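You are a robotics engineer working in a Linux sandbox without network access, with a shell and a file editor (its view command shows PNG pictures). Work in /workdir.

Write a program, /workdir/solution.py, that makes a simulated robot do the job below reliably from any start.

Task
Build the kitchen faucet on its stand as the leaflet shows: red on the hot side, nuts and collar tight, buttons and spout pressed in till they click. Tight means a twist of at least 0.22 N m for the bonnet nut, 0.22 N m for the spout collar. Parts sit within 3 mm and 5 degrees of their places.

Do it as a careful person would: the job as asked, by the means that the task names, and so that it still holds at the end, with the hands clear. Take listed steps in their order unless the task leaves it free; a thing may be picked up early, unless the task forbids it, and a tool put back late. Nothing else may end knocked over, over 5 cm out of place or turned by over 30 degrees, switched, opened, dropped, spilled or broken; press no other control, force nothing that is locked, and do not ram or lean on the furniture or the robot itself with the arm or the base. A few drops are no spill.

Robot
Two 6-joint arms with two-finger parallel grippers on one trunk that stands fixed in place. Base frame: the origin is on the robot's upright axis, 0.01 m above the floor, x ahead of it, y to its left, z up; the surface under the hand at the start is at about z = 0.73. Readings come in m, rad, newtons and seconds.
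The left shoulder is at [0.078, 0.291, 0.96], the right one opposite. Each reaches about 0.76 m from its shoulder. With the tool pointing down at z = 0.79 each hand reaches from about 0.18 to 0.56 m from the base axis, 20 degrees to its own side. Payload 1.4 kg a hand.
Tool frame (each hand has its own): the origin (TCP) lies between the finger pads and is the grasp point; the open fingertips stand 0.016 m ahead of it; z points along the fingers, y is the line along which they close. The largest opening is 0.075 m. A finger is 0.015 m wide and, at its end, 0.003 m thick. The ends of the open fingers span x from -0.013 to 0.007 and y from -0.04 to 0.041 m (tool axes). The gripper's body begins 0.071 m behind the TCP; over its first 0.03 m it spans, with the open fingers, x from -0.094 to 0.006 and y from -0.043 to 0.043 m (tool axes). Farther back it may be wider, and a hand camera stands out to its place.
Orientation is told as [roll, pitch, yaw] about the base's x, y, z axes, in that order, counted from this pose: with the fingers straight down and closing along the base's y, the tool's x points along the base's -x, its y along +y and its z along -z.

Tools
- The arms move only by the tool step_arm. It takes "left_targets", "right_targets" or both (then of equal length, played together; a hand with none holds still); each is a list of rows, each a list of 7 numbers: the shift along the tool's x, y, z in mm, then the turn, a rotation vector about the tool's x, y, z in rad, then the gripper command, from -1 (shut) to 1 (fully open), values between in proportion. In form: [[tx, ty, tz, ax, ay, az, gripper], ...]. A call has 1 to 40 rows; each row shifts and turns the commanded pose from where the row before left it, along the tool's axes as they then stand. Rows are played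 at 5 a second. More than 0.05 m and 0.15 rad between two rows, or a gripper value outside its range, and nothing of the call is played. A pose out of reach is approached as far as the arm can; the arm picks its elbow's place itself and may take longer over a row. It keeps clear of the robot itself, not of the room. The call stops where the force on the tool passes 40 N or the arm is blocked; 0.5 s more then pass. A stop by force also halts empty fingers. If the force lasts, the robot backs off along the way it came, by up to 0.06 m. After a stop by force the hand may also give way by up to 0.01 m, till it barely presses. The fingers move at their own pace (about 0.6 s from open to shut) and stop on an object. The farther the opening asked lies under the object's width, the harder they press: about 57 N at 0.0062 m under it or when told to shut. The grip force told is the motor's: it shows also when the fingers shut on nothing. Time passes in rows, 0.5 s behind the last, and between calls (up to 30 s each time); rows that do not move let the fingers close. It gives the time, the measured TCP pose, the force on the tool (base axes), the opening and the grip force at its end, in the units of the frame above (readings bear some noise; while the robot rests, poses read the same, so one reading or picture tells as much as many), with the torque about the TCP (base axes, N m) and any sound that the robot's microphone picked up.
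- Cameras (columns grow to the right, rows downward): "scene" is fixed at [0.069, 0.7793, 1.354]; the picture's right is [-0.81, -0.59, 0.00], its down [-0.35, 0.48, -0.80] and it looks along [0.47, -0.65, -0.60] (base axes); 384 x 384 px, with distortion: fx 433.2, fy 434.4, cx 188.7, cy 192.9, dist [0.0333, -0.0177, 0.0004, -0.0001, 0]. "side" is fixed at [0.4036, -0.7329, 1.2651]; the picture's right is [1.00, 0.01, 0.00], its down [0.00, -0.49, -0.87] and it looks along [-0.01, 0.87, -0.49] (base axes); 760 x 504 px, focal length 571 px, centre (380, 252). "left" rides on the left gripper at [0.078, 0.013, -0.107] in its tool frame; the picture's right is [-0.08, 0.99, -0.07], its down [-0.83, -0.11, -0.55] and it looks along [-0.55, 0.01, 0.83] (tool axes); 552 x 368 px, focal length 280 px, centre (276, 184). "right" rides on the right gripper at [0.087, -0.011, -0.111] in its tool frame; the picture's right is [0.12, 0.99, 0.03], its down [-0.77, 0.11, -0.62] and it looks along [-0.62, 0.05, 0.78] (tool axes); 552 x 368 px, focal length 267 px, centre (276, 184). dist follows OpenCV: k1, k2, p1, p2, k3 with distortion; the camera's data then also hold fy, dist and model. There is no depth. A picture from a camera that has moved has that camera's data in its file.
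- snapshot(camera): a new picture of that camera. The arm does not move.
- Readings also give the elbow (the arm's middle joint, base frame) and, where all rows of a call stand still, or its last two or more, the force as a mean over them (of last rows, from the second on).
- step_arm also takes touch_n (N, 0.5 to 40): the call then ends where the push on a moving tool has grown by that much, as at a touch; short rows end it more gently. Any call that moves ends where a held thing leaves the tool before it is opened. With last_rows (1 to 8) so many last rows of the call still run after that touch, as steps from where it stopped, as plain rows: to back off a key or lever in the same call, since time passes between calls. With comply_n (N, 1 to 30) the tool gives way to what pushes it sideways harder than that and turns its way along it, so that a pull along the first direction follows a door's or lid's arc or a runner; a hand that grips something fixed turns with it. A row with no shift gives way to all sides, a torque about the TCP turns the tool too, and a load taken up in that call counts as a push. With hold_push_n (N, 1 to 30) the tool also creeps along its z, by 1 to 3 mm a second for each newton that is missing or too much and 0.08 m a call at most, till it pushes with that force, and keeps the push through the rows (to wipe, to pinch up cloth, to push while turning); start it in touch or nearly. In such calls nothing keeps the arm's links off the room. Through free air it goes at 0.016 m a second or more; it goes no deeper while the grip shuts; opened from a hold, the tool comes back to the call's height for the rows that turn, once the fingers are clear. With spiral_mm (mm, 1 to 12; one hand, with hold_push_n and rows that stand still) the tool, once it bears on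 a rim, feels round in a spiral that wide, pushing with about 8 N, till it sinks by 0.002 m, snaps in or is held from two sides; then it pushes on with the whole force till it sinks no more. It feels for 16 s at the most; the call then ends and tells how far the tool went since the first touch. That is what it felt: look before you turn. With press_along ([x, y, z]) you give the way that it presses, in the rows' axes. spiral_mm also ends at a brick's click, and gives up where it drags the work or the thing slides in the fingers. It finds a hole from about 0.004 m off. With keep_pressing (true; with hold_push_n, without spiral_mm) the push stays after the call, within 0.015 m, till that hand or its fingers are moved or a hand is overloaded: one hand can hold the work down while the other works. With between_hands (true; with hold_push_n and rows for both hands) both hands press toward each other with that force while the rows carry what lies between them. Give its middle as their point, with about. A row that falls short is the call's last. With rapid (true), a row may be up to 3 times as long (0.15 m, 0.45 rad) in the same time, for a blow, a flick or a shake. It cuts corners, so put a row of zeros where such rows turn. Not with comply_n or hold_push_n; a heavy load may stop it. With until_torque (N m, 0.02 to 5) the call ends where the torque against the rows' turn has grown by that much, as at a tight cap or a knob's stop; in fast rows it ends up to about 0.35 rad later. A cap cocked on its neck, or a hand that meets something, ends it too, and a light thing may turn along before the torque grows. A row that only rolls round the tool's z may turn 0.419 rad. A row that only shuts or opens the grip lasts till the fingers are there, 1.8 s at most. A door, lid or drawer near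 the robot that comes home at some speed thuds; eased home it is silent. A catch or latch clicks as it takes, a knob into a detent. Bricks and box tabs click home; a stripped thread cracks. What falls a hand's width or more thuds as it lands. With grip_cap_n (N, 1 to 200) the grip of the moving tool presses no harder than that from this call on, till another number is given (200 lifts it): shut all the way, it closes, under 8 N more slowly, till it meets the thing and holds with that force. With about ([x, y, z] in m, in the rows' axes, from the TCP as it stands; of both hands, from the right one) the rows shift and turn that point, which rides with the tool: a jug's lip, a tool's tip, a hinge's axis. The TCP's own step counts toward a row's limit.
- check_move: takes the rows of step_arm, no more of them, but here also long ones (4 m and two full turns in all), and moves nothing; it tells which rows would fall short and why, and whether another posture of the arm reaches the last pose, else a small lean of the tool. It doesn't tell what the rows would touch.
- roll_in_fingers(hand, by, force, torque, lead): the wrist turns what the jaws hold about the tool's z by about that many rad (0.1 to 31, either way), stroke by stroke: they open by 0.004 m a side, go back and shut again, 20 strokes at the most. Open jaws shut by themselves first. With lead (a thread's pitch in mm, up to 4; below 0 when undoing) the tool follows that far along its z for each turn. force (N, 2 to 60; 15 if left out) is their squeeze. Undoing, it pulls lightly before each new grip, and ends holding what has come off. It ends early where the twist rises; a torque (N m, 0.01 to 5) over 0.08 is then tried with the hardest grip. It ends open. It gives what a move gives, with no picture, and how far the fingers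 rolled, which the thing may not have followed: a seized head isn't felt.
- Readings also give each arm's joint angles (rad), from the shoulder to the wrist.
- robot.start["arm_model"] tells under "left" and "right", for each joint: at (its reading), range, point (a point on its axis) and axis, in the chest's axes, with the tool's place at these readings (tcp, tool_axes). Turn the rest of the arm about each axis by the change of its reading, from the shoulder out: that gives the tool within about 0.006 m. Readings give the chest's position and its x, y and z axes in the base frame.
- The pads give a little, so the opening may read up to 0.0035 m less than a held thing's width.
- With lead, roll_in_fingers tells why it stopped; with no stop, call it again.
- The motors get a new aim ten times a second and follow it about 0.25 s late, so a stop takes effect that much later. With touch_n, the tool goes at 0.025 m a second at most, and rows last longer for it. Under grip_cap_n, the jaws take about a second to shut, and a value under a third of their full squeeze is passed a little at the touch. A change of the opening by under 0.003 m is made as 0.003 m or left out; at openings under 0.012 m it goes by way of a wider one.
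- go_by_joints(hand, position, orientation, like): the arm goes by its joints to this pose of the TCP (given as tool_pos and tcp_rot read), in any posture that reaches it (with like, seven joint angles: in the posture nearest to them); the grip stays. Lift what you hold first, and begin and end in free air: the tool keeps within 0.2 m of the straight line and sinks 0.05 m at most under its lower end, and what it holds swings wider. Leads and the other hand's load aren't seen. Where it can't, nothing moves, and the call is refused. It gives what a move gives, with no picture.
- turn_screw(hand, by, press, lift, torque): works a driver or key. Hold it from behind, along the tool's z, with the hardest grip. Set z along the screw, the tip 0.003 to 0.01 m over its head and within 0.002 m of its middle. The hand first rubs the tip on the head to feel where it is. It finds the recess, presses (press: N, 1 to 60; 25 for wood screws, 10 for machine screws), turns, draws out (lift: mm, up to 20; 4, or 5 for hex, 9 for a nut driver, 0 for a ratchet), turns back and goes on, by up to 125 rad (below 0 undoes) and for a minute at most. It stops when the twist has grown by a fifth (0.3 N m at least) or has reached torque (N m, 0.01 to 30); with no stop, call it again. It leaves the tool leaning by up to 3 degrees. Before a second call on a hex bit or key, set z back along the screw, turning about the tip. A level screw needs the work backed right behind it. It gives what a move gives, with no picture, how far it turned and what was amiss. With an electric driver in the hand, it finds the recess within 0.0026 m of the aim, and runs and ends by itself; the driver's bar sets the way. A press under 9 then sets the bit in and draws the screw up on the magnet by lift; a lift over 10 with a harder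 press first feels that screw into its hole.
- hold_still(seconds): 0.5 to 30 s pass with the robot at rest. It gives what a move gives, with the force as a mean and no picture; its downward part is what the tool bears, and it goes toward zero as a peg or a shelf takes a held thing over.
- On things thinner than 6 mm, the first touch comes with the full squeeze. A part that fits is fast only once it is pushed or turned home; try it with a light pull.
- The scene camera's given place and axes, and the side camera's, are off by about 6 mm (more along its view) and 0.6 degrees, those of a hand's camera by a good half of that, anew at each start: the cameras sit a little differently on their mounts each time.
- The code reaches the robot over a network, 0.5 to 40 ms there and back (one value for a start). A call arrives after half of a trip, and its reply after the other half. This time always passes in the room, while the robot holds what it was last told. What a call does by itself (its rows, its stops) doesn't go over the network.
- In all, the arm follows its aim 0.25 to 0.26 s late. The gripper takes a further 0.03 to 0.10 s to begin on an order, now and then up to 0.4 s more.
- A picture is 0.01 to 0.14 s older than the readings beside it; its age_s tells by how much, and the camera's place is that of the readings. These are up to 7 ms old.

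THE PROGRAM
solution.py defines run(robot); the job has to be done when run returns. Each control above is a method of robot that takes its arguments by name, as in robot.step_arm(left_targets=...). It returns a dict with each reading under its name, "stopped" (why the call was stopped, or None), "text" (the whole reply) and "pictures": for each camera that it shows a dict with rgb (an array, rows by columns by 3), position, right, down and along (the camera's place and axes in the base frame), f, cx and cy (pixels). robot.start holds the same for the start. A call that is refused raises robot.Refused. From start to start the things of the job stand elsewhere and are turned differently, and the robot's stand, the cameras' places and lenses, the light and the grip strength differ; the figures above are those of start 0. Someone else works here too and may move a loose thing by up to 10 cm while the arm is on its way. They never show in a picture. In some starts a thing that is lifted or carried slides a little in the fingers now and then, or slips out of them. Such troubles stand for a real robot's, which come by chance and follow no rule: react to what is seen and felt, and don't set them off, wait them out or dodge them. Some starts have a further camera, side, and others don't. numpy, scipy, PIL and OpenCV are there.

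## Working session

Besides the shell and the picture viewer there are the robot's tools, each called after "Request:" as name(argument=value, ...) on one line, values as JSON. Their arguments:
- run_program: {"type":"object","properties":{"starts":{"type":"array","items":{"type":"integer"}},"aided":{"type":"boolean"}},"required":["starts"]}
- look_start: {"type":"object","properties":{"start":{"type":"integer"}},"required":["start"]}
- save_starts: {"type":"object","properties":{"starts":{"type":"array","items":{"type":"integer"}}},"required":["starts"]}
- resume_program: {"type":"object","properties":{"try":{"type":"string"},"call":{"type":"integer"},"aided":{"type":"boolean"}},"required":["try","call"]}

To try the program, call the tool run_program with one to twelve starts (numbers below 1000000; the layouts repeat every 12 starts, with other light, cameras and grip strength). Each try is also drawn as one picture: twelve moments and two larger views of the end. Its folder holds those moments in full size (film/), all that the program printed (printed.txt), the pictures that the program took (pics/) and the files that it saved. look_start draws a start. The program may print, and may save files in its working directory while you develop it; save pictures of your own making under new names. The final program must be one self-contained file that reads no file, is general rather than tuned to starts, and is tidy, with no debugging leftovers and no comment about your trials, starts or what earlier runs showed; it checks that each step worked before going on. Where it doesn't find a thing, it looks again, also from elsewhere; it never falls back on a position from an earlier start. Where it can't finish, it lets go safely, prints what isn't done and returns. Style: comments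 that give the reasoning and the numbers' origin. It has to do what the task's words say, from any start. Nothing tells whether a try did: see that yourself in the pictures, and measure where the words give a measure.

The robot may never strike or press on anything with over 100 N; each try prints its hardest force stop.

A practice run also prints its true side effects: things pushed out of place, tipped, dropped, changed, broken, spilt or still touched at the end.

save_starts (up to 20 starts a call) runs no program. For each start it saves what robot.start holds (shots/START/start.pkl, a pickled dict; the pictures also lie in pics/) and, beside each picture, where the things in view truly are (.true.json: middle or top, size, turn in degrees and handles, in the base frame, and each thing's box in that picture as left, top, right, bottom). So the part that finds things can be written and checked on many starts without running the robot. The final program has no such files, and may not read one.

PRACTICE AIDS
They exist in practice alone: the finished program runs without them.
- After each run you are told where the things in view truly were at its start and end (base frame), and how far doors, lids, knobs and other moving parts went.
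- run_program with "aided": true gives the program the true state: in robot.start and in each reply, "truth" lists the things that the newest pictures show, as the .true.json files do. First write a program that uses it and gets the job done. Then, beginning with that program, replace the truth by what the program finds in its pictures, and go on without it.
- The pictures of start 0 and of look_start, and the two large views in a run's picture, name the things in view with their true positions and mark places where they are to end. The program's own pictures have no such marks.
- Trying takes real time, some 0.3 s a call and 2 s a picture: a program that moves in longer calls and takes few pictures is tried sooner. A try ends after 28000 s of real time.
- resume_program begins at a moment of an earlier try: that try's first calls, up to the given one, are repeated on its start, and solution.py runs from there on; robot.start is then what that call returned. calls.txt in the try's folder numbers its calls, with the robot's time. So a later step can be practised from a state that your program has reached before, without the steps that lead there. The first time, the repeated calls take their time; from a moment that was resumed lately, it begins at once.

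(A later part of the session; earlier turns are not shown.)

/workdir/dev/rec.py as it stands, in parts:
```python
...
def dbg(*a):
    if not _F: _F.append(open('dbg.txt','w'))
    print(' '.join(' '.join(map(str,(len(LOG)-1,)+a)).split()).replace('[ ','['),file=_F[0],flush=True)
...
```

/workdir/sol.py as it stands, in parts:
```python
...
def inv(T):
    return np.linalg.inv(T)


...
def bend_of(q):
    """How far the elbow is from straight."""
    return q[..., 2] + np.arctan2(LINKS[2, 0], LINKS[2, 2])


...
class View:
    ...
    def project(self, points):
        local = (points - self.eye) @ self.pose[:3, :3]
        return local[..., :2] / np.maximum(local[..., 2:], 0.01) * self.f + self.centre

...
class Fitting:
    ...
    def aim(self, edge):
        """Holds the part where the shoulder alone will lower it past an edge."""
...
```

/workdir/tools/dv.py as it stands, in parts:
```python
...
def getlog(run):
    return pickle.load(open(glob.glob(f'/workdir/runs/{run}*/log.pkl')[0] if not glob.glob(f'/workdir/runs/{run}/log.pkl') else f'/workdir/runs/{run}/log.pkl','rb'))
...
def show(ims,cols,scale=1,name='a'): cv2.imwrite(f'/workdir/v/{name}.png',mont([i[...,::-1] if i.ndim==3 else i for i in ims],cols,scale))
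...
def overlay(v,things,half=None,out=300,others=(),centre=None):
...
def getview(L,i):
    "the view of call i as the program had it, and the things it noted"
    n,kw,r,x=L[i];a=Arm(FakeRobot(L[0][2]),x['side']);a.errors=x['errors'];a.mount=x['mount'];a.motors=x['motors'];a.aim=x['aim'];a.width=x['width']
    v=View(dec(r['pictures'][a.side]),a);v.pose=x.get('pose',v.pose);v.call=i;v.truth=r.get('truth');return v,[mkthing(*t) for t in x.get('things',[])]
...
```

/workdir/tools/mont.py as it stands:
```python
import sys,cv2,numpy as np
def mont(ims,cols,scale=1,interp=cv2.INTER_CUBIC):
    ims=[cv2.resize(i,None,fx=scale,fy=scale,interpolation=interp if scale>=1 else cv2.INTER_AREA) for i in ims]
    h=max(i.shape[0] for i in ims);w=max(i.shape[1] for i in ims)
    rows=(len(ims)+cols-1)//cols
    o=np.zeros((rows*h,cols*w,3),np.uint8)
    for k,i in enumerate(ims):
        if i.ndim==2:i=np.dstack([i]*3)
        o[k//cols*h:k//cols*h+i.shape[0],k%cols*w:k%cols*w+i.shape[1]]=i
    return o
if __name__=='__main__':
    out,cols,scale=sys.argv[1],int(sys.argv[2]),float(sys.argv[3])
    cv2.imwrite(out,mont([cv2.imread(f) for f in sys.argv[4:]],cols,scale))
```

```bash
cd /workdir && cat src/75_move.py
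```

```text
# ---------------------------------------------------------------------------------------------
# Moving through free air, and looking
# ---------------------------------------------------------------------------------------------

FOREARM = np.array(list(product(np.linspace(0, 275, 7), (-35, 35), (0, 90)))) * MM
BERTH = 0.028  # m that a travelling arm keeps from things, since it trails and cuts corners


def thinned(points, spacing):
    return points[np.unique((points / spacing).round(), axis=0, return_index=True)[1]]


def room_along(scene, arm, path):
    """The clearance of the arm and its load at each posture."""
    hand = thinned(hand_skin(arm, round(max(arm.width, (arm.jaws + 1) * OPENING / 2) / MM)), 0.015)
    if arm.load:
        hand = np.r_[hand, apply(arm.hold, thinned(arm.load.shape.skin, 0.01) * arm.load.size)]
    frames = chain(arm.base, path)
    points = np.concatenate([skin @ F[:, :3, :3].transpose(0, 2, 1) + F[:, None, :3, 3]
                             for F, skin in ((frames[2], FOREARM), (frames[6], hand))], axis=1)
    floor = scene.table + scene.headroom
    return np.minimum(scene.clearance(points), points[..., 2].min(axis=1) - floor)


def raised(arm, q, height):
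    """A posture with the hand that much higher: straight up as far as the arm can, and on
    from there with the shoulder."""
    heights = np.linspace(height, 0, 9)
    above = inverse(arm.base, np.array([lifted(forward(arm.base, q), h) for h in heights]))
    k = np.argmax(np.r_[arm.slack(above[:-1]) > 0.04, True])
    return above[k] + np.eye(6)[1] * (height - heights[k]) / jacobian(arm.base, above[k])[2, 1]


def travel(scene, arm, goal):
    """Goes to a posture by the shortest way that keeps clear, rising or drawing in on it."""
    for other in scene.arms:
        if other is not arm and goal is not arm.parking and norm(other.q - other.parking) > 0.2:
            travel(scene, other, other.parking)
    if not arm.aim_known:
        arm.fix_aim()
    ends, arm.trim = (arm.q, goal), np.zeros(6)
    stops = []
    for q in ends:
        drawn_in = np.r_[q[0], arm.parking[1:4], q[4:]]
        stops += [q] + [raised(arm, q, h) for h in (0.03, 0.07, 0.12, 0.2)] + [drawn_in]
        stops += [(stops[-3] + drawn_in) / 2, drawn_in - [0, 0.1, 0.45, -0.4, 0, 0]]
    last = len(stops) // 2

    @cache
    def leg(a, b):
        count = int(3 * arm.rows(np.linspace(stops[a], stops[b], 4)).sum()) + 2
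        return np.linspace(stops[a], stops[b], count)[1:] if a != b else np.zeros((0, 6))

    @cache
    def spare(a, b):
        """Close to its ends a way need only gain clearance."""
        if a == b:
            return 0.0
        tips = forward(arm.base, leg(a, b))[:, :3, 3]
        need = np.min([room - 2 * MM + 0.15 * np.maximum(norm(tips - tip) - 0.04, 0)
                       for room, tip in zip(end_rooms, end_tips)], axis=0)
        return min((room_along(scene, arm, leg(a, b)) - np.minimum(need, BERTH)).min(),
                   arm.slack(leg(a, b)).min() - min(arm.slack(ends[0]), 0), 0.0)

    end_rooms = room_along(scene, arm, np.array(ends))
    end_tips = forward(arm.base, np.array(ends))[:, :3, 3]
    ways = [((0, a), (a, b), (b, last)) for a in range(last) for b in range(last, len(stops))]
    # Someone may have moved a thing into the way, so a long one should lie high.
    low = forward(arm.base, np.array(stops))[:, 2, 3] < scene.table + 0.095
    low = 12 * low * (norm(np.diff(end_tips[:, :2], axis=0)) > 0.06)
    ways.sort(key=lambda way: sum(len(leg(a, b)) + 6 * (a != b) for a, b in way)
              + low[list(way[1])].sum())
    for short in (0, 4 * MM, 10 * MM):
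        for way in ways:
            if all(spare(*way[k]) >= -short for k in (0, 2, 1)):
                dbg('   travel', arm.side, way, short, end_rooms * 1000)
                return arm.follow(*[leg(a, b) for a, b in way if a != b])
    raise Trouble(f"there is no clear way for the {arm.side} arm")


def viewpoints(scene, spot, count, slope):
    """(arm, posture) pairs from which empty hands see a spot from different sides, at about so
    many degrees from straight down."""
    found = []
    sides, slopes, rolls, stretches = (v.ravel() for v in np.meshgrid(
        np.arange(12) * np.pi / 6, np.radians(slope + np.array([-15, 0, 15])), np.arange(16) * np.pi / 8, (1, 1.25, 1.6)))
    # The spot is put 15 degrees above the picture's middle and 17 aside, clear of the fingers.
    cameras = spin(2, sides) @ spin(1, slopes + np.pi) @ spin(2, rolls)
    cameras[:, :3, 3] = spot - cameras[:, :3, 2] * 0.23 * stretches[:, None]
    eyes, cameras = cameras[:, :3, 3], cameras @ spin(1, 0.3) @ spin(0, -0.26)
    hidden = {tuple(eye): any(thing.hides(spot + 0.06 * unit(eye - spot)[None], eye, 5 * MM)[0]
                              for thing in scene.things) for eye in np.unique(eyes, axis=0)}
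    arms = [arm for arm in scene.arms if not arm.load]
    postures = np.array([inverse(arm.base, cameras @ inv(arm.mount)) for arm in arms])
    costs = np.array([strain(arm, cameras @ inv(arm.mount)) + 0.3 * np.nan_to_num(norm(q - arm.q))
                      for arm, q in zip(arms, postures)])
    costs += 2 * stretches + 8 * (slopes - np.radians(slope)) ** 2
    costs += [5 * hidden[tuple(eye)] for eye in eyes]
    while len(found) < count and np.isfinite(costs.min()):
        a, k = np.unravel_index(costs.argmin(), costs.shape)
        costs[a, k] = np.inf
        if room_along(scene, arms[a], postures[a, k:k + 1])[0] > BERTH:
            found.append((arms[a], postures[a, k]))
            costs += 6 * np.exp(-(norm(unit(eyes - spot) - unit(eyes[k] - spot)) / 0.4) ** 2)
            costs[a] -= 0.5
    return sorted(found, key=lambda each: (each[0].side, each[1][5]))


def look_at(scene, spot, count, slope):
    views = []
    for arm, posture in viewpoints(scene, spot, count, slope):
        with suppress(Trouble):
            travel(scene, arm, posture)
            if arm.width > 0.02:
                arm.set_grip(4 * MM)
            views.append(arm.look())
    return views


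def seek_out(scene, views, area, rounds):
    """Adds views of an area to the list till the missing things are found there."""
    visited = [(9, 9)]
    for left in range(rounds, -1, -1):
        spots = scene.find(views, area) if views else [np.mean(area, axis=0)]
        spots = [spot for spot in spots if norm(np.array(visited) - spot).min() > 0.06]
        if not (scene.missing and left and spots):
            return
        dbg('SEARCH', scene.missing, spots[0] * 1000)
        visited.append(spots[0])
        new = look_at(scene, np.r_[spots[0], scene.table + 0.02], 3, slope=28)
        with suppress(Trouble):  # without common marks the readings have to do
            register(scene.arms, scene.views, new)
        views += new


# Tool poses for the first sweep, as (reach, height, tilt, yaw, roll): above all that stands on
# the table, and as unlike each other as can be, which is what calibration needs.
SWEEP = [(0.29, 0.96, -0.15, 0.0, 0.2), (0.43, 1.0, 0.3, 1.3, 0.0), (0.33, 0.98, 0.25, -0.3, -0.25),
         (0.43, 1.0, 0.2, -1.3, 0.1), (0.29, 0.96, -0.1, 0.5, -0.1), (0.45, 1.0, 0.3, 0.0, 0.15)]


def sweep(arms, first):
    """Each hand in turn takes pictures all over its side of the table."""
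    def go(arm, q):
        arm.follow(np.linspace(arm.q, q, 12)[1:])

    views = []
    for arm in arms:
        arm.fix_aim()
    go(arms[0], arms[0].parking)
    for arm in arms[::-1]:
        own = []
        for k, bearing in enumerate(np.linspace(-0.75, 1.7, 15) * np.sign(arm.parking[0])):
            reach, height, tilt, yaw, roll = SWEEP[(first + k) % len(SWEEP)]
            arm.set_grip(OPENING if k < 3 else 4 * MM, wait=False)  # shut fingers hide less
            go(arm, inverse(arm.base, pose(arm.foot * [1, 1, 0], UP * bearing)
                            @ pose([reach, 0, height], [0, -tilt, 0]) @ spin(0, roll)
                            @ spin(2, yaw) @ FINGERS_DOWN))
            own.append(arm.look())
        go(arm, arm.parking)
        find_mount(arm, own[:3])
        views += own
    for view in views:
        view.place_camera()
    return views
```

```bash
cd /workdir && cat src/60_find.py
```

```text
# ---------------------------------------------------------------------------------------------
# Finding the things on the table
# ---------------------------------------------------------------------------------------------

class Plan:
    """The table seen from above: views projected onto a level plane and averaged, which
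    leaves sharp only what lies at that plane's height."""

    def __init__(self, views, low, high, known=(), cell=1.25 * MM):
        self.views, self.low, self.cell = views, np.array(low), cell
        self.pictures = [view.weighted(known) for view in views]
        self.edge_maps = {}
        self.shape = tuple(np.ceil((np.array(high) - low) / cell).astype(int))

    def spot(self, index):
        return self.low + np.array(index) * self.cell

    def spots_every(self, step):
        return self.spot(np.dstack(np.indices(self.shape))[::step, ::step])

    def mean(self, height, feature):
        """Near and steep views count most."""
        weights = np.zeros(self.shape + (1,), np.float32)
        total = weights * feature(np.zeros((8, 8, 3), np.float32))[0, 0]
        for view, picture in zip(self.views, self.pictures):
            ahead = view.eye[:2] + 0.3 * view.pose[:2, 2] - self.low
            a, b = (np.clip((ahead + s) / self.cell, 0, self.shape).astype(int) for s in (-0.33, 0.33))
            if (b - a).min() < 8:
                continue
            K = np.array([[view.f, 0, view.centre[0]], [0, view.f, view.centre[1]], [0, 0, 1]])
            M = K @ view.pose[:3, :3].T @ np.c_[[0, self.cell, 0], [self.cell, 0, 0],
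                                               np.r_[self.spot(a), height] - view.eye]
            flat = cv2.warpPerspective(picture, M, (b - a)[::-1].tolist(),
                                       flags=cv2.INTER_LINEAR | cv2.WARP_INVERSE_MAP)
            found = feature(np.ascontiguousarray(flat[..., :3])) * flat[..., 3:]
            total[a[0]:b[0], a[1]:b[1]] += found
            weights[a[0]:b[0], a[1]:b[1]] += flat[..., 3:]
        return total / (weights + 0.05), weights[..., 0]

    def edges(self, height):
        """Edges as vectors at twice their angle, so that light-dark and dark-light add up."""
        def doubled(tones):
            gx, gy = (cv2.Scharr(tones, -1, d, 1 - d, scale=1 / 32) for d in (0, 1))
            v = cv2.merge([cv2.transform(c, np.ones((1, 3))) for c in (gx * gx - gy * gy, 2 * gx * gy)])
            size = np.sqrt(cv2.magnitude(*cv2.split(v)))[..., None]
            return v / (size * (size + 2 * EDGE_CONTRAST) + 1e-9)

        if height not in self.edge_maps:
            self.edge_maps[height] = self.mean(height, doubled)[0]
        return self.edge_maps[height]

    def match(self, height, points, angles):
        """How well an outline (points, and the angles of their normals) about each cell lies
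        on edges. Straight grain averages out."""
        n = int(norm(points).max() / self.cell) + 3
        cells = np.stack(np.mgrid[-n:n + 1, -n:n + 1], axis=-1)
        near = np.exp(-norm(cells[:, :, None] - points / self.cell) ** 2)
        return sum(cv2.filter2D(self.edges(height)[..., k], -1, near @ wave(2 * angles) / near.sum())
                   for k, wave in enumerate((np.cos, np.sin)))

    def rings(self, height, radius):
        a = np.arange(90) * np.pi / 45
        return self.match(height, radius * np.c_[np.cos(a), np.sin(a)], a)

    def squares(self, height, half):
        along, sides = (v.ravel() for v in np.meshgrid(np.linspace(-1, 1, 30), np.arange(4) * np.pi / 2))
        return np.max([self.match(height, half * np.c_[np.cos(a) - along * np.sin(a),
                                                       np.sin(a) + along * np.cos(a)], a)
                       for a in sides + np.radians(np.arange(0, 90, 7.5))[:, None]], axis=0)

    def patches(self, height, hue):
        """By how much a spot of a button's size has more of a hue than what is round it."""
        mean, weights = self.mean(height, lambda tones: (tones @ np.float32(hue))[..., None])
        spot, around = (cv2.GaussianBlur(mean[..., 0] * (weights + 0.05), (0, 0), r / self.cell)
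                        / (cv2.GaussianBlur(weights, (0, 0), r / self.cell) + 1e-3)
                        for r in (4 * MM, 14 * MM))
        return (spot - around) * weights / (weights + 0.05)

    def summits(self, score, count):
        index = np.argwhere((score == ndimage.maximum_filter(score, 15)) & (score > 0.02))
        return self.spot(index[np.argsort(-score[tuple(index.T)])[:count]])

    def rows_of_three(self, score, pitch):
        """The middles and yaws, best first, of three summits in a row."""
        score, found = ndimage.maximum_filter(score, 7) + 0.2 * score, []
        yaws = np.radians(np.arange(-90, 90, 0.5))
        ways = np.c_[-np.sin(yaws), np.cos(yaws)] * pitch
        for spot in self.summits(score, 12):
            three = [ndimage.map_coordinates(score, (spot + s * ways - self.low).T / self.cell,
                                             order=1) for s in (-1, 0, 1)]
            merit = np.min(three, axis=0) + np.mean(three, axis=0)
            found.append((merit.max(), spot, [yaws[merit.argmax()]]))
        return [each[1:] for each in sorted(found, key=lambda each: -each[0])]


TABLE_AREA = (-0.1, -1.0), (0.9, 1.0)  # all that the hands can reach, and a little more


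def table_height(views):
    """The height at which the views agree best on the wood's grain."""
    def grain(tones):
        grey = tones[..., 1]
        return np.clip(grey - cv2.blur(grey, (7, 7)), -0.01, 0.01)[..., None]

    plan, heights = Plan(views, *TABLE_AREA, cell=2 * MM), TABLE + np.arange(-24, 25, 3) * MM
    sharp = []
    for height in heights:
        mean, weights = plan.mean(height, grain)
        sharp.append(np.average(mean[..., 0] ** 2, weights=weights ** 2))
    top = np.maximum(np.array(sharp) - np.sort(sharp)[-4], 0)
    return np.average(heights, weights=top)


# The circles (radius, height over the table; mm) by which each kind stands out from above.
RINGS = {"stand": [(15, 70), (10, 70)], "plate": [(15.3, 24)], "nut": [(19.1, 18), (7.7, 18)],
         "collar": [(17.8, 26), (10.2, 26), (21.4, 18)], "lever": [(16.9, 16), (5.2, 16), (19, 9)],
         "bell": [(20.8, 33), (8.1, 33), (24.2, 29)], "strip": [(10.7, 9)]}
HUES = {"red": (1, -0.8, -0.2), "blue": (-0.8, -0.2, 1)}
# The turn after which a part looks the same; the others are round.
PERIODS = {"cartridge": np.pi, "lever": 2 * np.pi, "spout": 2 * np.pi, "plate": np.pi}
REST = 12  # mm, the height of the two rests under the plate
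# The merit that a fit must have: between that of the thing itself and that of its look-alikes.
LEAST_MERIT = {"stand": 0.4, "plate": 0.53, "strip": 0.5, "nut": 0.52, "button": 0.45,
               "collar": 0.41, "lever": 0.39, "bell": 0.36, "spout": 0.32, "cartridge": 0.33}


def yaws_of(kind):
    """The turns to try; a fit finds its way from the nearest."""
    return np.arange(0, PERIODS.get(kind, 0.01), 0.2 if kind == "cartridge" else 0.1)


def has_colour(thing, views):
    """Whether its body has more of its hue than the wood round it."""
    more = [-1.0]
    for view in views:
        if view.shows(thing.point(0, 0, 9)[None])[0]:
            column, row = view.project(thing.point(0, 0, 9)).round().astype(int)
            hue = view.tones @ np.float32(HUES[thing.colour])
            more.append(hue[row - 2:row + 3, column - 2:column + 3].mean() - np.median(hue))
    return max(more) > 0.1


class Scene:
    """What is known of the table and the things on it."""

    def __init__(self, arms, views):
        self.arms, self.views, self.things = arms, views, []
        self.size = 0.97  # kits come some percent smaller than the measured one
        self.rays = matched_rays(views)
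        calibrate(arms, views, self.rays)
        self.table = table_height(views)
        # The shelf and the arms' feet, as wide as check_move finds them.
        robot = Shape().box(-150, 177, -447, 447, 795, 872)
        for arm in arms:
            robot.turned([(74, 860), (74, 1050)], *arm.foot[:2] / MM)
        self.robot, self.tall_things = robot.solids, []
        self.stand = self.table_spots = None
        self.wanted = Counter([("strip", None)] + [step[:2] for step in STEPS])
        self.last_seen, self.failed_tools = {}, []
        self.find_stand()

    def guesses(self, plan, kind, colour=None):
        """Spots that look like the thing from above, each with the yaws worth trying."""
        mm = MM * self.size
        if colour:
            score = plan.patches(self.table + (9 if kind == "button" else 20) * mm, HUES[colour])
        elif kind == "spout":  # by the block that it stands in
            score = plan.squares(self.table + 26 * mm, 30 * mm)
        else:
            each = [plan.rings(self.table + h * mm, r * mm) for r, h in RINGS[kind]]
            score = (np.mean(each, axis=0) + np.min(each, axis=0)) / 2
        if kind in ("stand", "plate"):
            return plan.rows_of_three(score, PITCH * mm)[:2]
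        if kind == "strip":
            return [((a + b) / 2, [-np.arctan2(*(a - b))])
                    for a, b in combinations(plan.summits(score, 8), 2)
                    if abs(norm(a - b) - 60 * mm) < 5 * mm]
        return [(spot, yaws_of(kind)) for spot in plan.summits(score, 3 if kind == "spout" else 7)]

    def best_views(self, thing, views, count):
        """The nearest views that show most of a thing."""
        near = sorted([view for view in views if view.shows(thing.marks).any()],
                      key=lambda view: norm(view.eye - thing.place))[:2 * count]
        worth = [len(seen) / seen.most / norm(view.eye - thing.place) ** 2
                 for view in near for seen in [Sighting(thing, view, self.things)]]
        return [near[k] for k in np.argsort(worth)[::-1][:count] if worth[k] > 0.3 * max(worth)]

    def find_stand(self):
        """The views still disagree by millimetres, so each judges by itself. The stand's long
        edges then make the calibration good enough for the small things."""
        tried = []
        for (spot, yaws), size in product(self.guesses(Plan(self.views, *TABLE_AREA), "stand"),
                                          (0.94, 0.97, 1.0)):
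            stand = Thing("stand", pose([*spot, self.table], UP * yaws[0]), size)
            merits = [fit(copy(stand), [view], spread(3, 3, 0.3, 0.7))
                      for view in self.best_views(stand, self.views, 6)]
            tried.append((np.mean(merits + [0]), stand))
        self.stand = max(tried, key=FIRST)[1]
        self.things, self.size = [self.stand], self.stand.size
        self.adjust(seek=(5, 3, 2))
        views = self.best_views(self.stand, self.views, 6)
        dbg('  stand', [round(t[0], 2) for t in tried], merit_of([Sighting(self.stand, view) for view in views]))
        if merit_of([Sighting(self.stand, view) for view in views]) < LEAST_MERIT["stand"]:
            raise Trouble("the stand is not to be seen")

    def find(self, views, area=TABLE_AREA):
        """Adds the missing things that the views show to the known ones. Returns the places
        worth another look: near misses, then blind spots."""
        plan, groups, tried = Plan(views, *area, self.things), [], []
        for kind, colour in self.missing:
            height = self.table + (kind == "plate") * REST * MM * self.size
            groups += [[Thing(kind, pose([*spot, height], UP * yaw), self.size, colour)
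                        for yaw in yaws] for spot, yaws in self.guesses(plan, kind, colour)]
        for group in groups:
            kind, best = group[0].kind, self.best_views(group[0], views, 5)
            under = self.support(group[0])
            thing = likeliest(group, best[:3], under)
            doubt = spread(3 if kind == "cartridge" else 1.5, 0.8, 0.05 + (kind == "spout"), 4)
            merit = fit_loose(thing, best, doubt, self.things + under)
            if not thing.colour or has_colour(thing, best):
                tried.append((merit / LEAST_MERIT[kind], thing))
        tried.sort(key=lambda each: -each[0] * LEAST_MERIT[each[1].kind])
        for merit, thing in tried:
            if merit > 1 and thing.name in self.missing and self.has_room(thing):
                dbg('  found', thing, f'{merit:.2f}', thing.place * 1000)
                self.things.append(thing)
        near_misses = [thing.place[:2] for merit, thing in tried
                       if merit > 0.75 and thing.name in self.missing and self.has_room(thing)]
        spots = plan.spots_every(16).reshape(-1, 2)
        seen = ndimage.uniform_filter(plan.mean(self.table, np.sign)[1], 32)[::16, ::16].ravel()
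        reach = cdist(spots, [arm.foot[:2] for arm in self.arms]).min(axis=1)
        in_reach = (reach < 0.72) & ((spots[:, 0] > 0.19) | (np.abs(spots[:, 1]) > 0.48))
        order = np.argsort(seen + 2 * norm(spots - self.stand.place[:2]) ** 2)
        return near_misses + list(spots[order][in_reach[order]])

    def hot_side(self):
        """Reads the stand's labels by their colour and turns its frame so that they lie in
        front (-x). Returns the side (+1 or -1 along y) of the red one."""
        patch = np.array(list(product(range(37, 56), range(80, 124), [SLAB]))) * MM * self.size
        inks = {}  # by how much the letters' red, green and blue are brighter than the stand
        for x, y in product((-1, 1), repeat=2):
            points, found = apply(self.stand.pose, patch * [x, y, 1]), []
            for view in self.best_views(self.stand, self.views, 10):
                shown = view.shows(points) & ~np.any(
                    [thing.hides(points + UP * MM, view.eye, 0) for thing in self.things], axis=0)
                if shown.mean() > 0.9:
                    column, row = view.project(points[shown]).round().astype(int).T
                    tones = view.tones[row, column]
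                    letters = tones.sum(axis=1) >= np.percentile(tones.sum(axis=1), 80)
                    found.append(tones[letters].mean(axis=0) - tones[~letters].mean(axis=0))
            inks[x, y] = np.median(found or [np.zeros(3)], axis=0)
        front = max((-1, 1), key=lambda x: (inks[x, -1] + inks[x, 1]).sum())
        hot = max((1, -1), key=lambda y: inks[front, y] @ [1, 0, -1])
        dbg('labels', front, hot, [(v * 100).round() for v in inks.values()])
        self.stand.pose = self.stand.pose @ spin(2, np.pi * (front > 0))
        return -front * hot

    def find_table_spots(self):
        """What lies between the things, or close by them, is sure to be table."""
        between = Solid([thing.place + s * UP for thing in self.things for s in (-1, 1)])
        spots = np.array(list(product(*map(np.arange, *TABLE_AREA, (0.016, 0.016)), [self.table])))
        self.table_spots = spots[between.distance(spots) < 0.02]

    def support(self, thing):
        """The block or rest, if any, that a thing has under it on the table."""
        kind, height = dict(spout="block", plate="rest").get(thing.kind), thing.place[2] - self.table
        return [Thing(kind, lifted(thing.pose, -height), thing.size)] if kind and height < 0.02 else []

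    @property
    def missing(self):
        known = self.things + [arm.load for arm in self.arms if arm.load]
        return list(self.wanted - Counter(thing.name for thing in known))

    def lose(self, thing):
        if thing in self.things:
            self.things.remove(thing)
        self.last_seen[thing.name] = thing

    @property
    def headroom(self):
        """The height of the tallest thing whose place is not known."""
        return max([SHAPES[kind].skin[:, 2].max() for kind, _ in self.missing], default=0.0)

    def has_room(self, thing):
        core = np.array([thing.point(0, 0, z) for z in (5, 15)])
        return all(other.distance(core).min() > 4 * MM for other in self.things
                   if {thing.kind, other.kind} != {"block", "spout"})

    def clearance(self, points, but=None, far=0.03):
        """How far points (in the last but one axis) keep from the things and the robot."""
        least = np.min([solid.distance(points) for solid in self.robot + self.tall_things], axis=0)
        middle = points.reshape(-1, 3).mean(axis=0)
        within = norm(points - middle).max() + far
        lost = [self.last_seen[name] for name in self.missing if name in self.last_seen]
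        for thing in self.things + lost:
            if thing is not but and norm(thing.place - middle) < within + thing.shape.radius:
                least = np.minimum(least, thing.distance(points, far))
        return least.min(axis=-1)

    def find_tall_things(self):
        """Whatever else stands high on the table, such as the leaflet, is only to be kept clear
        of: its hull is taken from the spots where matched sight lines meet."""
        self.tall_things = []
        first, ray_a, second, ray_b = self.rays
        poses = np.array([view.pose for view in self.views])
        a = np.einsum("nij,nj->ni", poses[first, :3, :3], ray_a)
        b = np.einsum("nij,nj->ni", poses[second, :3, :3], ray_b)
        between, across = poses[second, :3, 3] - poses[first, :3, 3], np.cross(a, b)
        depth = (np.cross(between, b) * across).sum(axis=1) / norm(across) ** 2
        spots = poses[first, :3, 3] + a * depth[:, None]
        spots = spots[(norm(across) > 0.15) & (np.abs((between * unit(across)).sum(axis=1)) < MM)
                      & (depth > 0.15) & (spots[:, 2] > self.table + 0.015)]
        spots = spots[self.clearance(spots[:, None]) > 0.015]
        near = cdist(spots, spots)
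        dense = (near < 0.03).sum(axis=1) > 6
        count, label = connected_components(near[dense][:, dense] < 0.05)
        for group in (spots[dense][label == k] for k in range(count)):
            if len(group) > 30 and norm(np.ptp(group, axis=0)) > 0.05:
                self.tall_things.append(Solid(np.r_[group, group * [1, 1, 0] + UP * self.table]))

    def adjust(self, seek=(), reaches=(2, 1.5, 1, 1)):
        """Refines the arms' calibration, the table's height, the kit's size and the things'
        places together: all things stand upright on one level table and are of one size.

        seek: for the first rounds, how far (mm) to search for each thing in each view."""
        for thing in self.things:
            height = self.table + (thing.kind == "plate") * REST * MM * self.size
            thing.pose = pose([*thing.place[:2], height], UP * yaw_of(thing.pose))
        adjustment = Adjustment(self.arms, self.views,
                                [0.02, 0.03] + [0.02, 0.02, 0.1] * len(self.things))
        first, count = adjustment.first, len(adjustment.doubt)
        for turn, (far, reach) in enumerate([(far, 2) for far in seek] + [(0, r) for r in reaches]):
            if turn <= len(seek):
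                seen = [(k, n, Sighting(thing, view, self.things))
                        for k, view in enumerate(self.views) for n, thing in enumerate(self.things)
                        if norm(thing.place - view.eye) < 0.6 and thing.kind not in ("spout", "strip", "block")]
            H, g = adjustment.meeting(self.rays, 0.7)
            for k, n, sighting in seen:
                thing = sighting.thing = self.things[n]
                if len(sighting) < (100 if far else 15):
                    continue
                if far:
                    step = search([sighting], spread(far, far / 3, 0.1, far / 10))
                    sighting.thing = thing.at(moved(thing.pose, step))
                dH, dg = sighting.equations(reach)
                dg += dH[:, :6] @ gap(thing.pose, sighting.thing.pose)
                link = np.zeros((7, count))
                link[:6] = -carried(thing.place - sighting.view.eye) @ adjustment.link(k)
                link[[2, 6, 0, 1, 5], first + np.r_[0, 1, 2 + 3 * n + np.arange(3)]] = 1
                H, g = H + link.T @ dH @ link, g + link.T @ dg
            step = adjustment.step(H, g)
            self.table, self.size = self.table + step[0], self.size * (1 + step[1])
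            for thing, (x, y, yaw) in zip(self.things, step[2:].reshape(-1, 3)):
                thing.pose = moved(thing.pose, [x, y, step[0], 0, 0, yaw])
                thing.size = self.size
```

```bash
cd /workdir && cat src/30_shapes.py; sed -n 60,125p src/10_kin.py
```

```text
# ---------------------------------------------------------------------------------------------
# Shapes: convex solids (for sight lines and clearance) and edges (for fitting to pictures)
# ---------------------------------------------------------------------------------------------

class Solid:
    """The convex hull of some points, kept as planes, with upright holes (x, y, radius)."""

    def __init__(self, points, holes=()):
        self.points, self.holes = np.array(points, float), list(holes)
        planes = ConvexHull(self.points).equations
        planes = planes[np.unique(planes.round(5), axis=0, return_index=True)[1]]
        self.normals, self.offsets = planes[:, :3].T, planes[:, 3]
        self.middle = self.points.mean(axis=0)
        self.radius = norm(self.points - self.middle).max()

    def distance(self, points):
        """Never more than the true distance; below zero inside."""
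        least = (points @ self.normals + self.offsets).max(axis=-1)
        for *middle, radius in self.holes:
            least = np.maximum(least, radius - norm(points[..., :2] - middle))
        return least

    def hides(self, points, eye, swell):
        """Which sight lines from the points to the eye cross the solid, grown by swell."""
        at_point = points @ self.normals + (self.offsets - swell)
        at_eye = eye @ self.normals + (self.offsets - swell)
        with np.errstate(divide="ignore", invalid="ignore"):
            crossing = at_point / (at_point - at_eye)
        enters = np.where(at_point > at_eye, crossing, 0).max(axis=1)
        leaves = np.where(at_point < at_eye, crossing, 1).min(axis=1)
        ends = np.clip([enters, leaves], 0, 1)
        hidden = ends[0] < ends[1]
        for *middle, radius in self.holes:
            off = norm((points + ends[..., None] * (eye - points))[..., :2] - middle)
            hidden &= off.max(axis=0) > radius - swell
        return hidden

    def placed(self, T):
        return Solid(apply(T, self.points),
                     [(*apply(T, [x, y, 0])[:2], radius) for x, y, radius in self.holes])


def skin_of(corners, spacing):
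    """Points all over the hull of some corners."""
    shares = np.array([(a, b, 24 - a - b) for a in range(25) for b in range(25 - a)]) / 24
    points = np.r_[corners, (shares @ corners[ConvexHull(corners).simplices]).reshape(-1, 3)]
    return points[np.unique((points / spacing).round(), axis=0, return_index=True)[1]]


class Shape:
    """A thing's build, given in mm in its own frame (z up from its underside).

    An edge sample is a point, the edge's direction there and a signed radius: with a radius
    it stands for the outline of a round side, which depends on where one looks from."""

    def __init__(self):
        self.solids, self.edges = [], np.zeros((0, 7))
        self.groups = []

    @cached_property
    def radius(self):
        return max(norm(solid.points).max() for solid in self.solids)

    @cached_property
    def skin(self):
        return np.vstack([skin_of(solid.points, 8 * MM) for solid in self.solids])

    def joined(self, other, T):
        """This shape with another one fixed to it at a pose."""
        both = Shape()
        both.solids = self.solids + [solid.placed(T) for solid in other.solids]
        both.edges = np.r_[self.edges, np.c_[apply(T, other.edges[:, :3]),
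                                             other.edges[:, 3:6] @ T[:3, :3].T, other.edges[:, 6]]]
        return both

    def add_edges(self, points, directions, radius=0.0):
        rows = np.zeros((len(points), 7))
        rows[:, :3], rows[:, 3:6], rows[:, 6] = points * MM, directions, radius * MM
        self.edges = np.vstack([self.edges, rows])
        self.groups.append(len(rows))
        return self

    def circle(self, r, z, x=0.0, y=0.0, arc=(0, 2 * np.pi)):
        count = int(r * (arc[1] - arc[0]) / 1.2) + 1
        a = arc[0] + (np.arange(count) + 0.5) / count * (arc[1] - arc[0])
        c, s = np.cos(a), np.sin(a)
        return self.add_edges(np.c_[x + r * c, y + r * s, z + 0 * a], np.c_[-s, c, 0 * a])

    def line(self, a, b, radius=0.0, spacing=1.2):
        a, b = np.array(a, float), np.array(b, float)
        count = max(int(norm(b - a) / spacing), 3)
        points = np.linspace(a, b, count + 1)[1:-1]
        for r in {radius, -radius}:
            self.add_edges(points, unit(b - a), r)
        return self

    def lines(self, corners, **options):
        for a, b in zip(corners, corners[1:]):
            self.line(a, b, **options)
        return self

    def rectangle(self, x0, x1, y0, y1, z, **options):
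        return self.lines([(x0, y0, z), (x1, y0, z), (x1, y1, z), (x0, y1, z), (x0, y0, z)],
                          **options)

    def box(self, x0, x1, y0, y1, z0, z1):
        self.solids.append(Solid([np.array([x, y, z]) * MM for x in (x0, x1)
                                  for y in (y0, y1) for z in (z0, z1)]))
        return self

    def turned(self, profile, x=0.0, y=0.0):
        """A solid of revolution from (radius, height) pairs."""
        a = np.arange(20) * np.pi / 10
        self.solids.append(Solid(np.vstack(
            [np.c_[x + r * np.cos(a), y + r * np.sin(a), z + 0 * a] for r, z in profile]) * MM))
        return self

    def hole(self, r, *heights, y=0.0):
        """A hole through the last solid, with its edges at some heights."""
        self.solids[-1].holes.append((0, y * MM, r * MM))
        for z in heights:
            self.circle(r, z, y=y)
        return self

    def drum(self, r, z0, z1, x=0.0, y=0.0):
        """An upright cylinder with its outline and its top and bottom edges."""
        self.turned([(r, z0), (r, z1)], x, y).line((x, y, z0), (x, y, z1), r)
        return self.circle(r, z1, x, y).circle(r, z0, x, y)


def hand_solids(width):
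    """Corner points of the fingers' convex pieces and of the gripper's body (tool frame)."""
    half = width / 2 / MM - 0.5
    solids = [[(x, side * (half + y), z) for x, thick, z in piece for y in (0, thick)]
              for piece in FINGER_PIECES for side in (-1, 1)]
    solids.append([(x, y, z) for x in (-94, 6.6) for y in (-43, 43) for z in (-70, -101)])
    solids.append([(x, half + y, z) for x in (-94, 6.6) for y in (-36, 24) for z in (-61, -71)])
    return [np.array(points) * MM for points in solids]


# A finger from its tip back, as (tool x, thickness, tool z) in mm, from the hands' own pictures.
FINGER_PIECES = [
    [(6.6, 3, 16), (-3.5, 3, 16), (-17, 5, 1), (6.6, 7.5, -12), (-28, 7.5, -12)],
    [(6.6, 7.5, -12), (-28, 7.5, -12), (6.6, 19, -40), (-52, 19, -40)],
    [(6.6, 19, -40), (-52, 19, -40), (6.6, 25, -52), (-94, 25, -54), (6.6, 25, -63),
     (-94, 25, -70)],
]


    out[:3, :3] = out[:3, :3] @ T[:3, :3]
    return out


# The chain below is robot.start["arm_model"] brought to the posture with the upper arm upright,
# the forearm ahead and the fingers down. Angles are counted from there, alike for both arms.
FINGERS_DOWN = np.diag([-1.0, 1.0, -1.0, 1.0])
JOINT_AXES = (2, 1, 1, 1, 0, 2)
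LINKS = np.array([[20, 0, 0], [0, 0, 264], [245, 0, 60], [0, 0, -74], [0, 0, 0],
                  [-44, 0, -166.3]]) * MM
JOINTS = [0, 1, 3, 4, 5, 6]  # the third of the seven readings is a blank
JOINT_ZERO = np.array([0, 0, 1, 1, 1, 0]) * np.pi / 2
JOINT_SIGN = {"left": np.array([-1, 1, 1, 1, 1, 1]), "right": np.array([1, 1, 1, 1, -1, -1])}


def chain(base, q):
    """The frames of the six joints, then that of the tool."""
    T, frames = base, []
    for i in range(6):
        T = T @ spin(JOINT_AXES[i], q[..., i])
        frames.append(T)
        T = T @ pose(LINKS[i])
    return frames + [T @ FINGERS_DOWN]


def forward(base, q):
    return chain(base, q)[-1]


def jacobian(base, q, point=None):
    """Shift of a point on the hand (the TCP if left out) and turn, per turn of each joint."""
    frames = chain(base, q)
    point = frames[-1][:3, 3] if point is None else point
    axes = np.array([F[:3, a] for F, a in zip(frames, JOINT_AXES)])
    levers = point - np.array([F[:3, 3] for F in frames[:6]])
    return np.vstack([np.cross(axes, levers).T, axes.T])


def bend_of(q):
    """How far the elbow is from straight."""
    return q[..., 2] + np.arctan2(LINKS[2, 0], LINKS[2, 2])


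def inverse(base, T):
    """Joint angles (elbow up) for tool poses; NaN where the arm is too short.

    The last two axes meet in a point that lies in the arm's upright plane, which gives a
    closed form."""
    T = inv(base) @ T
    M = (T @ FINGERS_DOWN)[..., :3, :3]
    wrist = T[..., :3, 3] - M @ LINKS[5]
    q1 = np.arctan2(wrist[..., 1], wrist[..., 0])
    N = spin(2, -q1)[..., :3, :3] @ M
    pitch = np.arctan2(N[..., 0, 2], N[..., 2, 2])
    q5 = -np.arcsin(np.clip(N[..., 1, 2], -1, 1))
    q6 = np.arctan2(N[..., 1, 0], N[..., 1, 1])
    out = np.hypot(wrist[..., 0], wrist[..., 1]) - LINKS[0, 0] - LINKS[3, 2] * np.sin(pitch)
    up = wrist[..., 2] - LINKS[3, 2] * np.cos(pitch)
    upper, fore = norm(LINKS[1]), norm(LINKS[2])
    with np.errstate(invalid="ignore"):
        bend = np.arccos((out ** 2 + up ** 2 - upper ** 2 - fore ** 2) / (2 * upper * fore))
    q2 = np.arctan2(out, up) - np.arctan2(fore * np.sin(bend), upper + fore * np.cos(bend))
    q3 = bend - np.arctan2(LINKS[2, 0], LINKS[2, 2])
    return np.stack([q1, q2, q3, pitch - q2 - q3, q5, q6], axis=-1)
```

```bash
cd /workdir && awk '$1>=958 && $1<=1130' runs/036_start42/dbg.txt | grep -v ' feel ' | cut -c1-120 | head -60; ./py - <<'E'
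from dv import *
L=getlog('036_start42')
for t in L[985][2]['truth']: print(t['name'],np.array(t['centre'])*1000,np.array(t['size'])*1000,t['yaw'],t['tilt'],t['foot_top_z'])
E
```

```text
958 STATE {'n': 12, 'hot': 1}
958 None
958 PART spout 5.2 ('right', 60)
958 travel left ((0, 0), (0, 8), (8, 8)) 0 [30. 30.]
959 travel right ((0, 0), (0, 9), (9, 8)) 0 [30. 26.8]
961 loose spout 0.52 [2.1 -0.3 0.1 -32.9 15.4 0.9]
969 loose spout 0.63 [1.7 2.2 1.1 13.9 -11.1 -19.4]
969 pick miss [2.2 2.9 1.2 10.5 -1.4 -6.8]
971 loose spout 0.62 [0.8 0.4 -0.2 2.9 -5.5 23.4]
971 pick miss [-0. -0.1 -0.8 8.2 0. 28. ]
972 width 0.0179 0.01810027875363018
974 held 0.53 [1.7 0.3 -2.7 -15.8 2.1 -2.3]
974 travel right ((0, 3), (3, 8), (8, 8)) 0 [11.6 16.5]
976 look 0.52 0.46 h 41.4 [0.1 10.5] [0 -16 0]
980 look 0.52 0.46 h 33.6 [0.4 4.1] [5 -7 0]
982 look 0.53 0.46 h 34.8 [-0.6 0.2] [-10 1 0]
984 look 0.53 0.41 h 25.7 [0.4 -0.2] [-5 -2 0]
986 look 0.51 0.42 h 25.7 [0.4 -0.1] [-4 0 0]
988 look 0.52 0.43 h 27.3 [-0.8 -1.2] [-9 3 0]
990 look 0.55 0.43 h 25.3 [0.9 1.2] [-2 -1 0]
992 look 0.53 0.43 h 26.4 [0.1 0.2] [-6 2 0]
994 look 0.53 0.41 h 26.5 [-0.2 -0.1] [-6 2 0]
996 look 0.53 0.43 h 24.9 [-2.4 1.8] [-3 1 0]
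996 DIP 24 0.9 0.5 ('T', 475, 235, 74, -169.0, 0)
999 look 0.55 0.43 h 24.3 [-1. 1.5] [-3 -5 0]
999 PRESS 6 24.3 ('T', 474, 235, 74, -169.0, 0)
1007 look 0.56 0.42 h 23.9 [-0.4 0.6] [-14 -16 0]
1007 FELT 24 -0.1 0.7 ('T', 474, 235, 73, -169.0, 1)
1009 look 0.56 0.41 h 24.4 [1.3 2.1] [-9 -25 0]
1009 DIP 24 0.4 0.7 ('T', 474, 235, 73, -169.0, 1)
1012 look 0.55 0.41 h 24.0 [0.9 1.5] [-16 -28 0]
1012 PRESS 6 24.0 ('T', 474, 235, 73, -169.0, 1)
1027 look 0.54 0.40 h 21.8 [0. 0.3] [-32 -22 0]
1027 FELT 24 -2.2 0.7 ('T', 475, 234, 71, -169.0, 2)
1029 look 0.53 0.41 h 21.9 [0.1 1.5] [-27 -29 0]
1029 DIP 24 -2.1 0.7 ('T', 475, 234, 71, -169.0, 2)
1032 look 0.55 0.42 h 22.0 [0.1 1.5] [-29 -26 0]
1032 PRESS 6 22.0 ('T', 475, 234, 71, -169.0, 2)
1034 look 0.54 0.42 h 24.9 [-0.7 2.7] [-4 -25 0]
1036 look 0.54 0.42 h 24.3 [-1.9 -0.2] [-16 -15 0]
1038 look 0.52 0.45 h 27.7 [-2.6 1.5] [-19 -17 0]
1040 look 0.52 0.44 h 28.2 [-0.9 0.1] [-26 -23 0]
1042 look 0.52 0.44 h 28.4 [-1.9 0.5] [-22 -22 0]
1044 look 0.52 0.44 h 28.7 [-2.5 1.3] [-19 -11 0]
1046 look 0.51 0.44 h 29.2 [-2.5 2.4] [-27 -17 0]
1048 look 0.53 0.44 h 31.1 [-3.8 0.2] [-39 -21 0]
1050 look 0.53 0.45 h 31.0 [-1.9 1. ] [-34 -12 0]
1052 look 0.53 0.43 h 30.6 [-2.5 1.8] [-41 -16 0]
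1054 look 0.52 0.43 h 30.8 [-3.9 2.7] [-42 -8 0]
1056 look 0.53 0.42 h 26.4 [-5.8 6.3] [-36 -19 0]
1056 DIP 24 2.4 0.7 ('T', 473, 226, 75, -162.0, 2)
1059 look 0.52 0.43 h 26.2 [-7.2 7.3] [-35 -28 0]
1059 PRESS 6 26.2 ('T', 475, 225, 75, -162.0, 2)
1076 look 0.53 0.40 h 26.1 [-4.2 1.9] [-78 -55 0]
1076 FELT 24 2.1 2.0 ('T', 472, 224, 75, -161.0, 5)
1078 look 0.53 0.39 h 26.2 [-5.1 3.3] [-77 -51 0]
1078 DIP 24 2.2 2.0 ('T', 474, 223, 75, -161.0, 5)
1081 look 0.53 0.41 h 26.6 [-6.4 6. ] [-81 -56 0]
1081 PRESS 6 26.6 ('T', 476, 221, 75, -161.0, 5)
1098 look 0.52 0.39 h 29.6 [-5.2 4.1] [-128 -84 0]
deck plate [483. 187. 778.] [245.  54.  11.] -93.0 0 [0.772, 0.783]
hot cartridge [490. 283. 806.] [19. 27. 57.] -95.0 0 [0.778, 0.835]
trim bell [476.  94. 799.] [48. 48. 31.] -34.0 0 [0.783, 0.814]
faucet lever [492. 307. 822.] [83. 36. 15.] 85.0 1 [0.814, 0.83]
cold cartridge [477.  93. 806.] [19. 27. 57.] -94.0 0 [0.778, 0.835]
trim bell [490. 284. 799.] [48. 48. 31.] 167.0 0 [0.783, 0.814]
faucet lever [475.  70. 822.] [83. 36. 15.] -95.0 1 [0.814, 0.83]
bonnet nut [490. 283. 796.] [35. 35. 17.] -87.0 0 [0.788, 0.805]
hot button [490. 283. 835.] [21. 21. 10.] 142.0 0 [0.83, 0.841]
bonnet nut [477.  93. 796.] [35. 35. 17.] -93.0 0 [0.788, 0.805]
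cold button [477.  93. 835.] [21. 21. 10.] -107.0 0 [0.83, 0.841]
spout collar [484. 188. 795.] [40. 40. 24.] 12.0 0 [0.783, 0.808]
gooseneck spout [472. 237. 891.] [ 26. 127. 167.] -169.0 0 [0.807, 0.974]
leaflet [824. 129. 865.] [418. 192. 264.] -85.0 0 [0.733, 0.996]
```

```bash
cd /workdir && cat > /tmp/v2.py <<'E'
from dv import *
import sys
L=getlog(sys.argv[1]);ims=[]
half=int(sys.argv[2])
for i in map(int,sys.argv[3:]):
    v,T=getview(L,i)
    c=v.project(T[0].place)
    k=400/(2*half);M=np.array([[k,0,200-k*c[0]],[0,k,200-k*c[1]]])
    im=np.ascontiguousarray(cv2.warpAffine(v.rgb,M,(400,400),flags=cv2.INTER_CUBIC)[::-1,::-1])
    cv2.putText(im,str(i),(5,20),0,.6,(255,255,0),2);ims.append(im)
    ims.append(overlay(v,T,half=half,out=400,centre=c))
    print(i,np.degrees(v.q),bend_of(v.q))
show(ims,4)
E
./py /tmp/v2.py 036_start42 50 982 999 1029 1056
```

```text
982 [ 49.2  48.8 -11.6 -96.5   4.8   2.4] 1.1285334034081782
999 [ 48.8  49.8 -11.5 -97.1   5.5   2.7] 1.1305298375374986
1029 [ 48.4  50.1 -10.5 -99.    6.3   1. ] 1.1465295749125275
1056 [ 45.8  49.7 -10.5 -98.9  14.8   6.1] 1.1468229145077797
```

View /workdir/v/a.png

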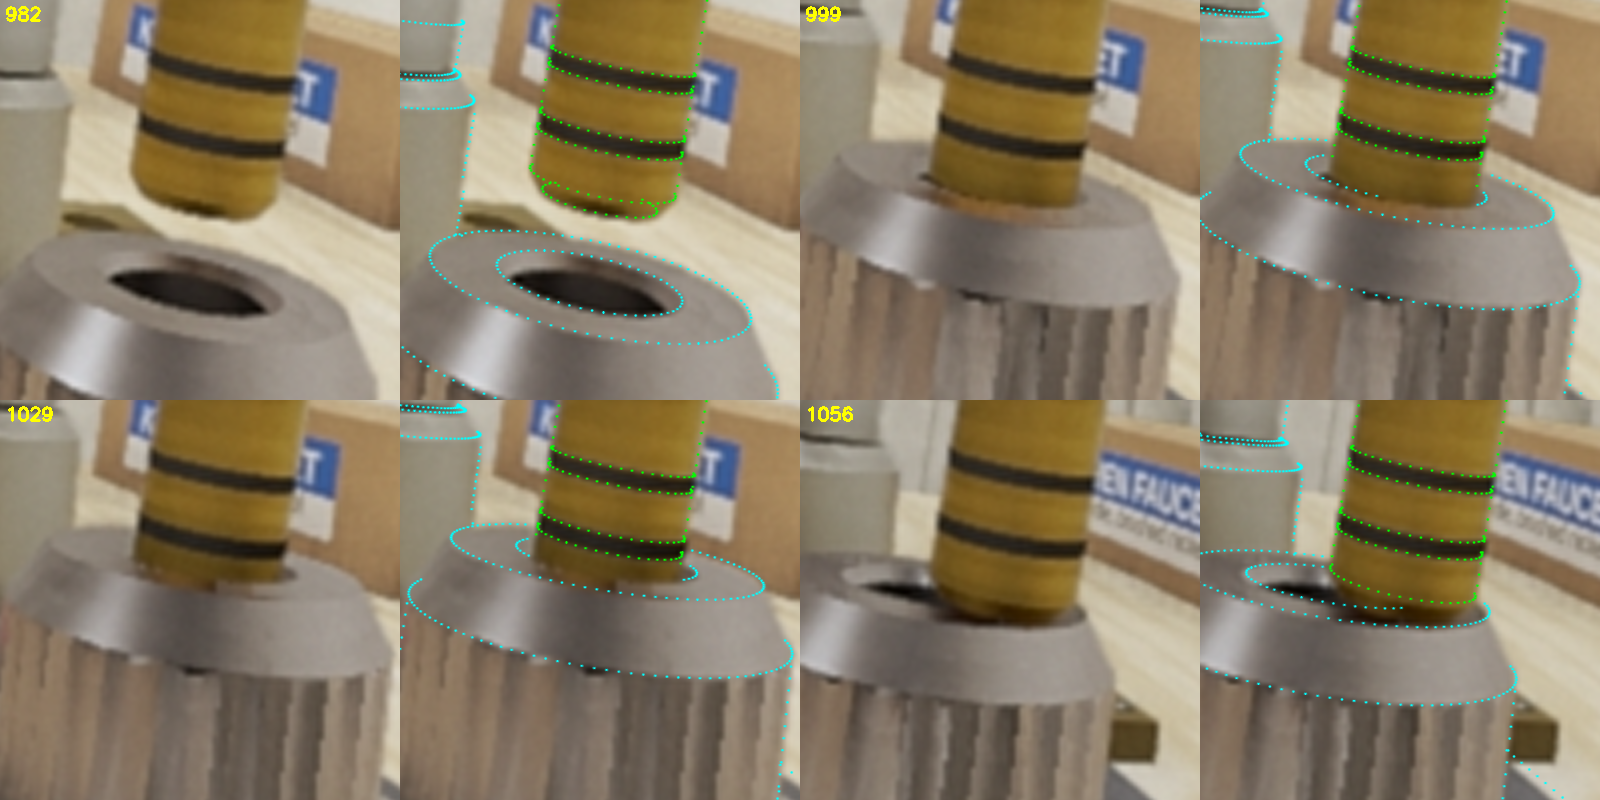

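```bash
cd /workdir && cat > /tmp/j.py <<'E'
from dv import *
for run,idx in (('036_start42',(982,999,1029,1034,1056)),('033_start47',None),('036_start37',None),('036_start41',None),('036_start58',None),('031_start28',None),('031_start33',None)):
    L=getlog(run)
    if idx is None:
        idx=[int(l.split()[0]) for l in open(f'runs/{run}/dbg.txt') if ' DIP 24' in l][:2]
    for i in idx:
        v,T=getview(L,i);a=v.arm
        print(run,i,np.degrees(a.motors),'low',np.degrees(a.low[3]),'aim4',np.degrees(a.aim[3]).round(1),'bend',bend_of(v.q).round(2),'hold',(inv(T[0].pose)@v.tool)[:3,3]*1000)
E
./py /tmp/j.py
```

```text
036_start42 982 [  49.2   48.4   -9.7 -104.2    5.5    3.2] low -178.000014796348 aim4 -106.6 bend 1.13 hold [ 0.3 -0.4 50.3]
036_start42 999 [  48.8   49.4   -9.6 -104.7    6.1    3.4] low -178.000014796348 aim4 -106.7 bend 1.13 hold [ 0.6 -0.9 50.3]
036_start42 1029 [  48.4   49.7   -8.7 -106.7    7.     1.8] low -178.000014796348 aim4 -108.6 bend 1.15 hold [ 0.6 -0.8 50.3]
036_start42 1034 [  48.7   49.5  -10.1 -104.5    6.     2.6] low -178.000014796348 aim4 -105.7 bend 1.12 hold [ 0.5 -0.8 50.3]
036_start42 1056 [  45.9   49.4   -8.7 -106.5   15.5    6.9] low -178.000014796348 aim4 -108.3 bend 1.15 hold [ 0.5 -0.8 50.3]
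033_start47 160 [  9.   41.2 -10.9 -32.5   0.5   1.7] low -178.000014796348 aim4 -32.4 bend 1.13 hold [-1.3 -0.  43.2]
033_start47 176 [  9.2  41.7 -10.6 -34.6  -0.9  -1.2] low -178.000014796348 aim4 -34.4 bend 1.14 hold [-1.5 -0.  43.1]
036_start37 172 [-20.   51.1 -29.4 -25.   -3.1 -48.5] low -178.000014796348 aim4 -24.7 bend 0.82 hold [-0.8  1.4 45.4]
036_start37 225 [-38.   50.9 -29.1 -45.6  -5.3 -13.5] low -178.000014796348 aim4 -45.7 bend 0.82 hold [ 4.1 -4.7 46. ]
036_start41 138 [ -2.4  45.7 -15.9 -21.6   1.1 -18.2] low -178.000014796348 aim4 -21.5 bend 1.05 hold [-2.8  1.9 45.2]
036_start41 171 [-27.3  52.5 -29.5 -23.6  -4.8 -37.5] low -178.000014796348 aim4 -23.6 bend 0.81 hold [-0.5  2.2 43.6]
036_start58 146 [-16.   53.8 -33.1 -26.7  -0.9 -13.3] low -178.000014796348 aim4 -27.0 bend 0.74 hold [ 2.7 -0.5 42.9]
036_start58 153 [-15.9  55.  -33.9 -27.2  -1.3 -13. ] low -178.000014796348 aim4 -27.4 bend 0.73 hold [ 2.8 -0.5 42.9]
031_start28 188 [-12.1  54.8 -35.3 -20.6   2.6  36.6] low -178.000014796348 aim4 -20.6 bend 0.71 hold [ 1.4  0.8 44.7]
031_start28 328 [-37.4  57.6 -40.8 -32.6   6.1  16.8] low -178.000014796348 aim4 -32.9 bend 0.61 hold [ 3.7 -0.9 43.6]
031_start33 146 [ -6.   41.6  -9.6 -26.5   5.1 -19.5] low -178.000014796348 aim4 -26.3 bend 1.16 hold [-1.6  1.  43.1]
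031_start33 189 [ -5.8  40.9  -8.7 -27.6   5.1 -19.4] low -178.000014796348 aim4 -27.5 bend 1.18 hold [-1.9  1.3 42.2]
```

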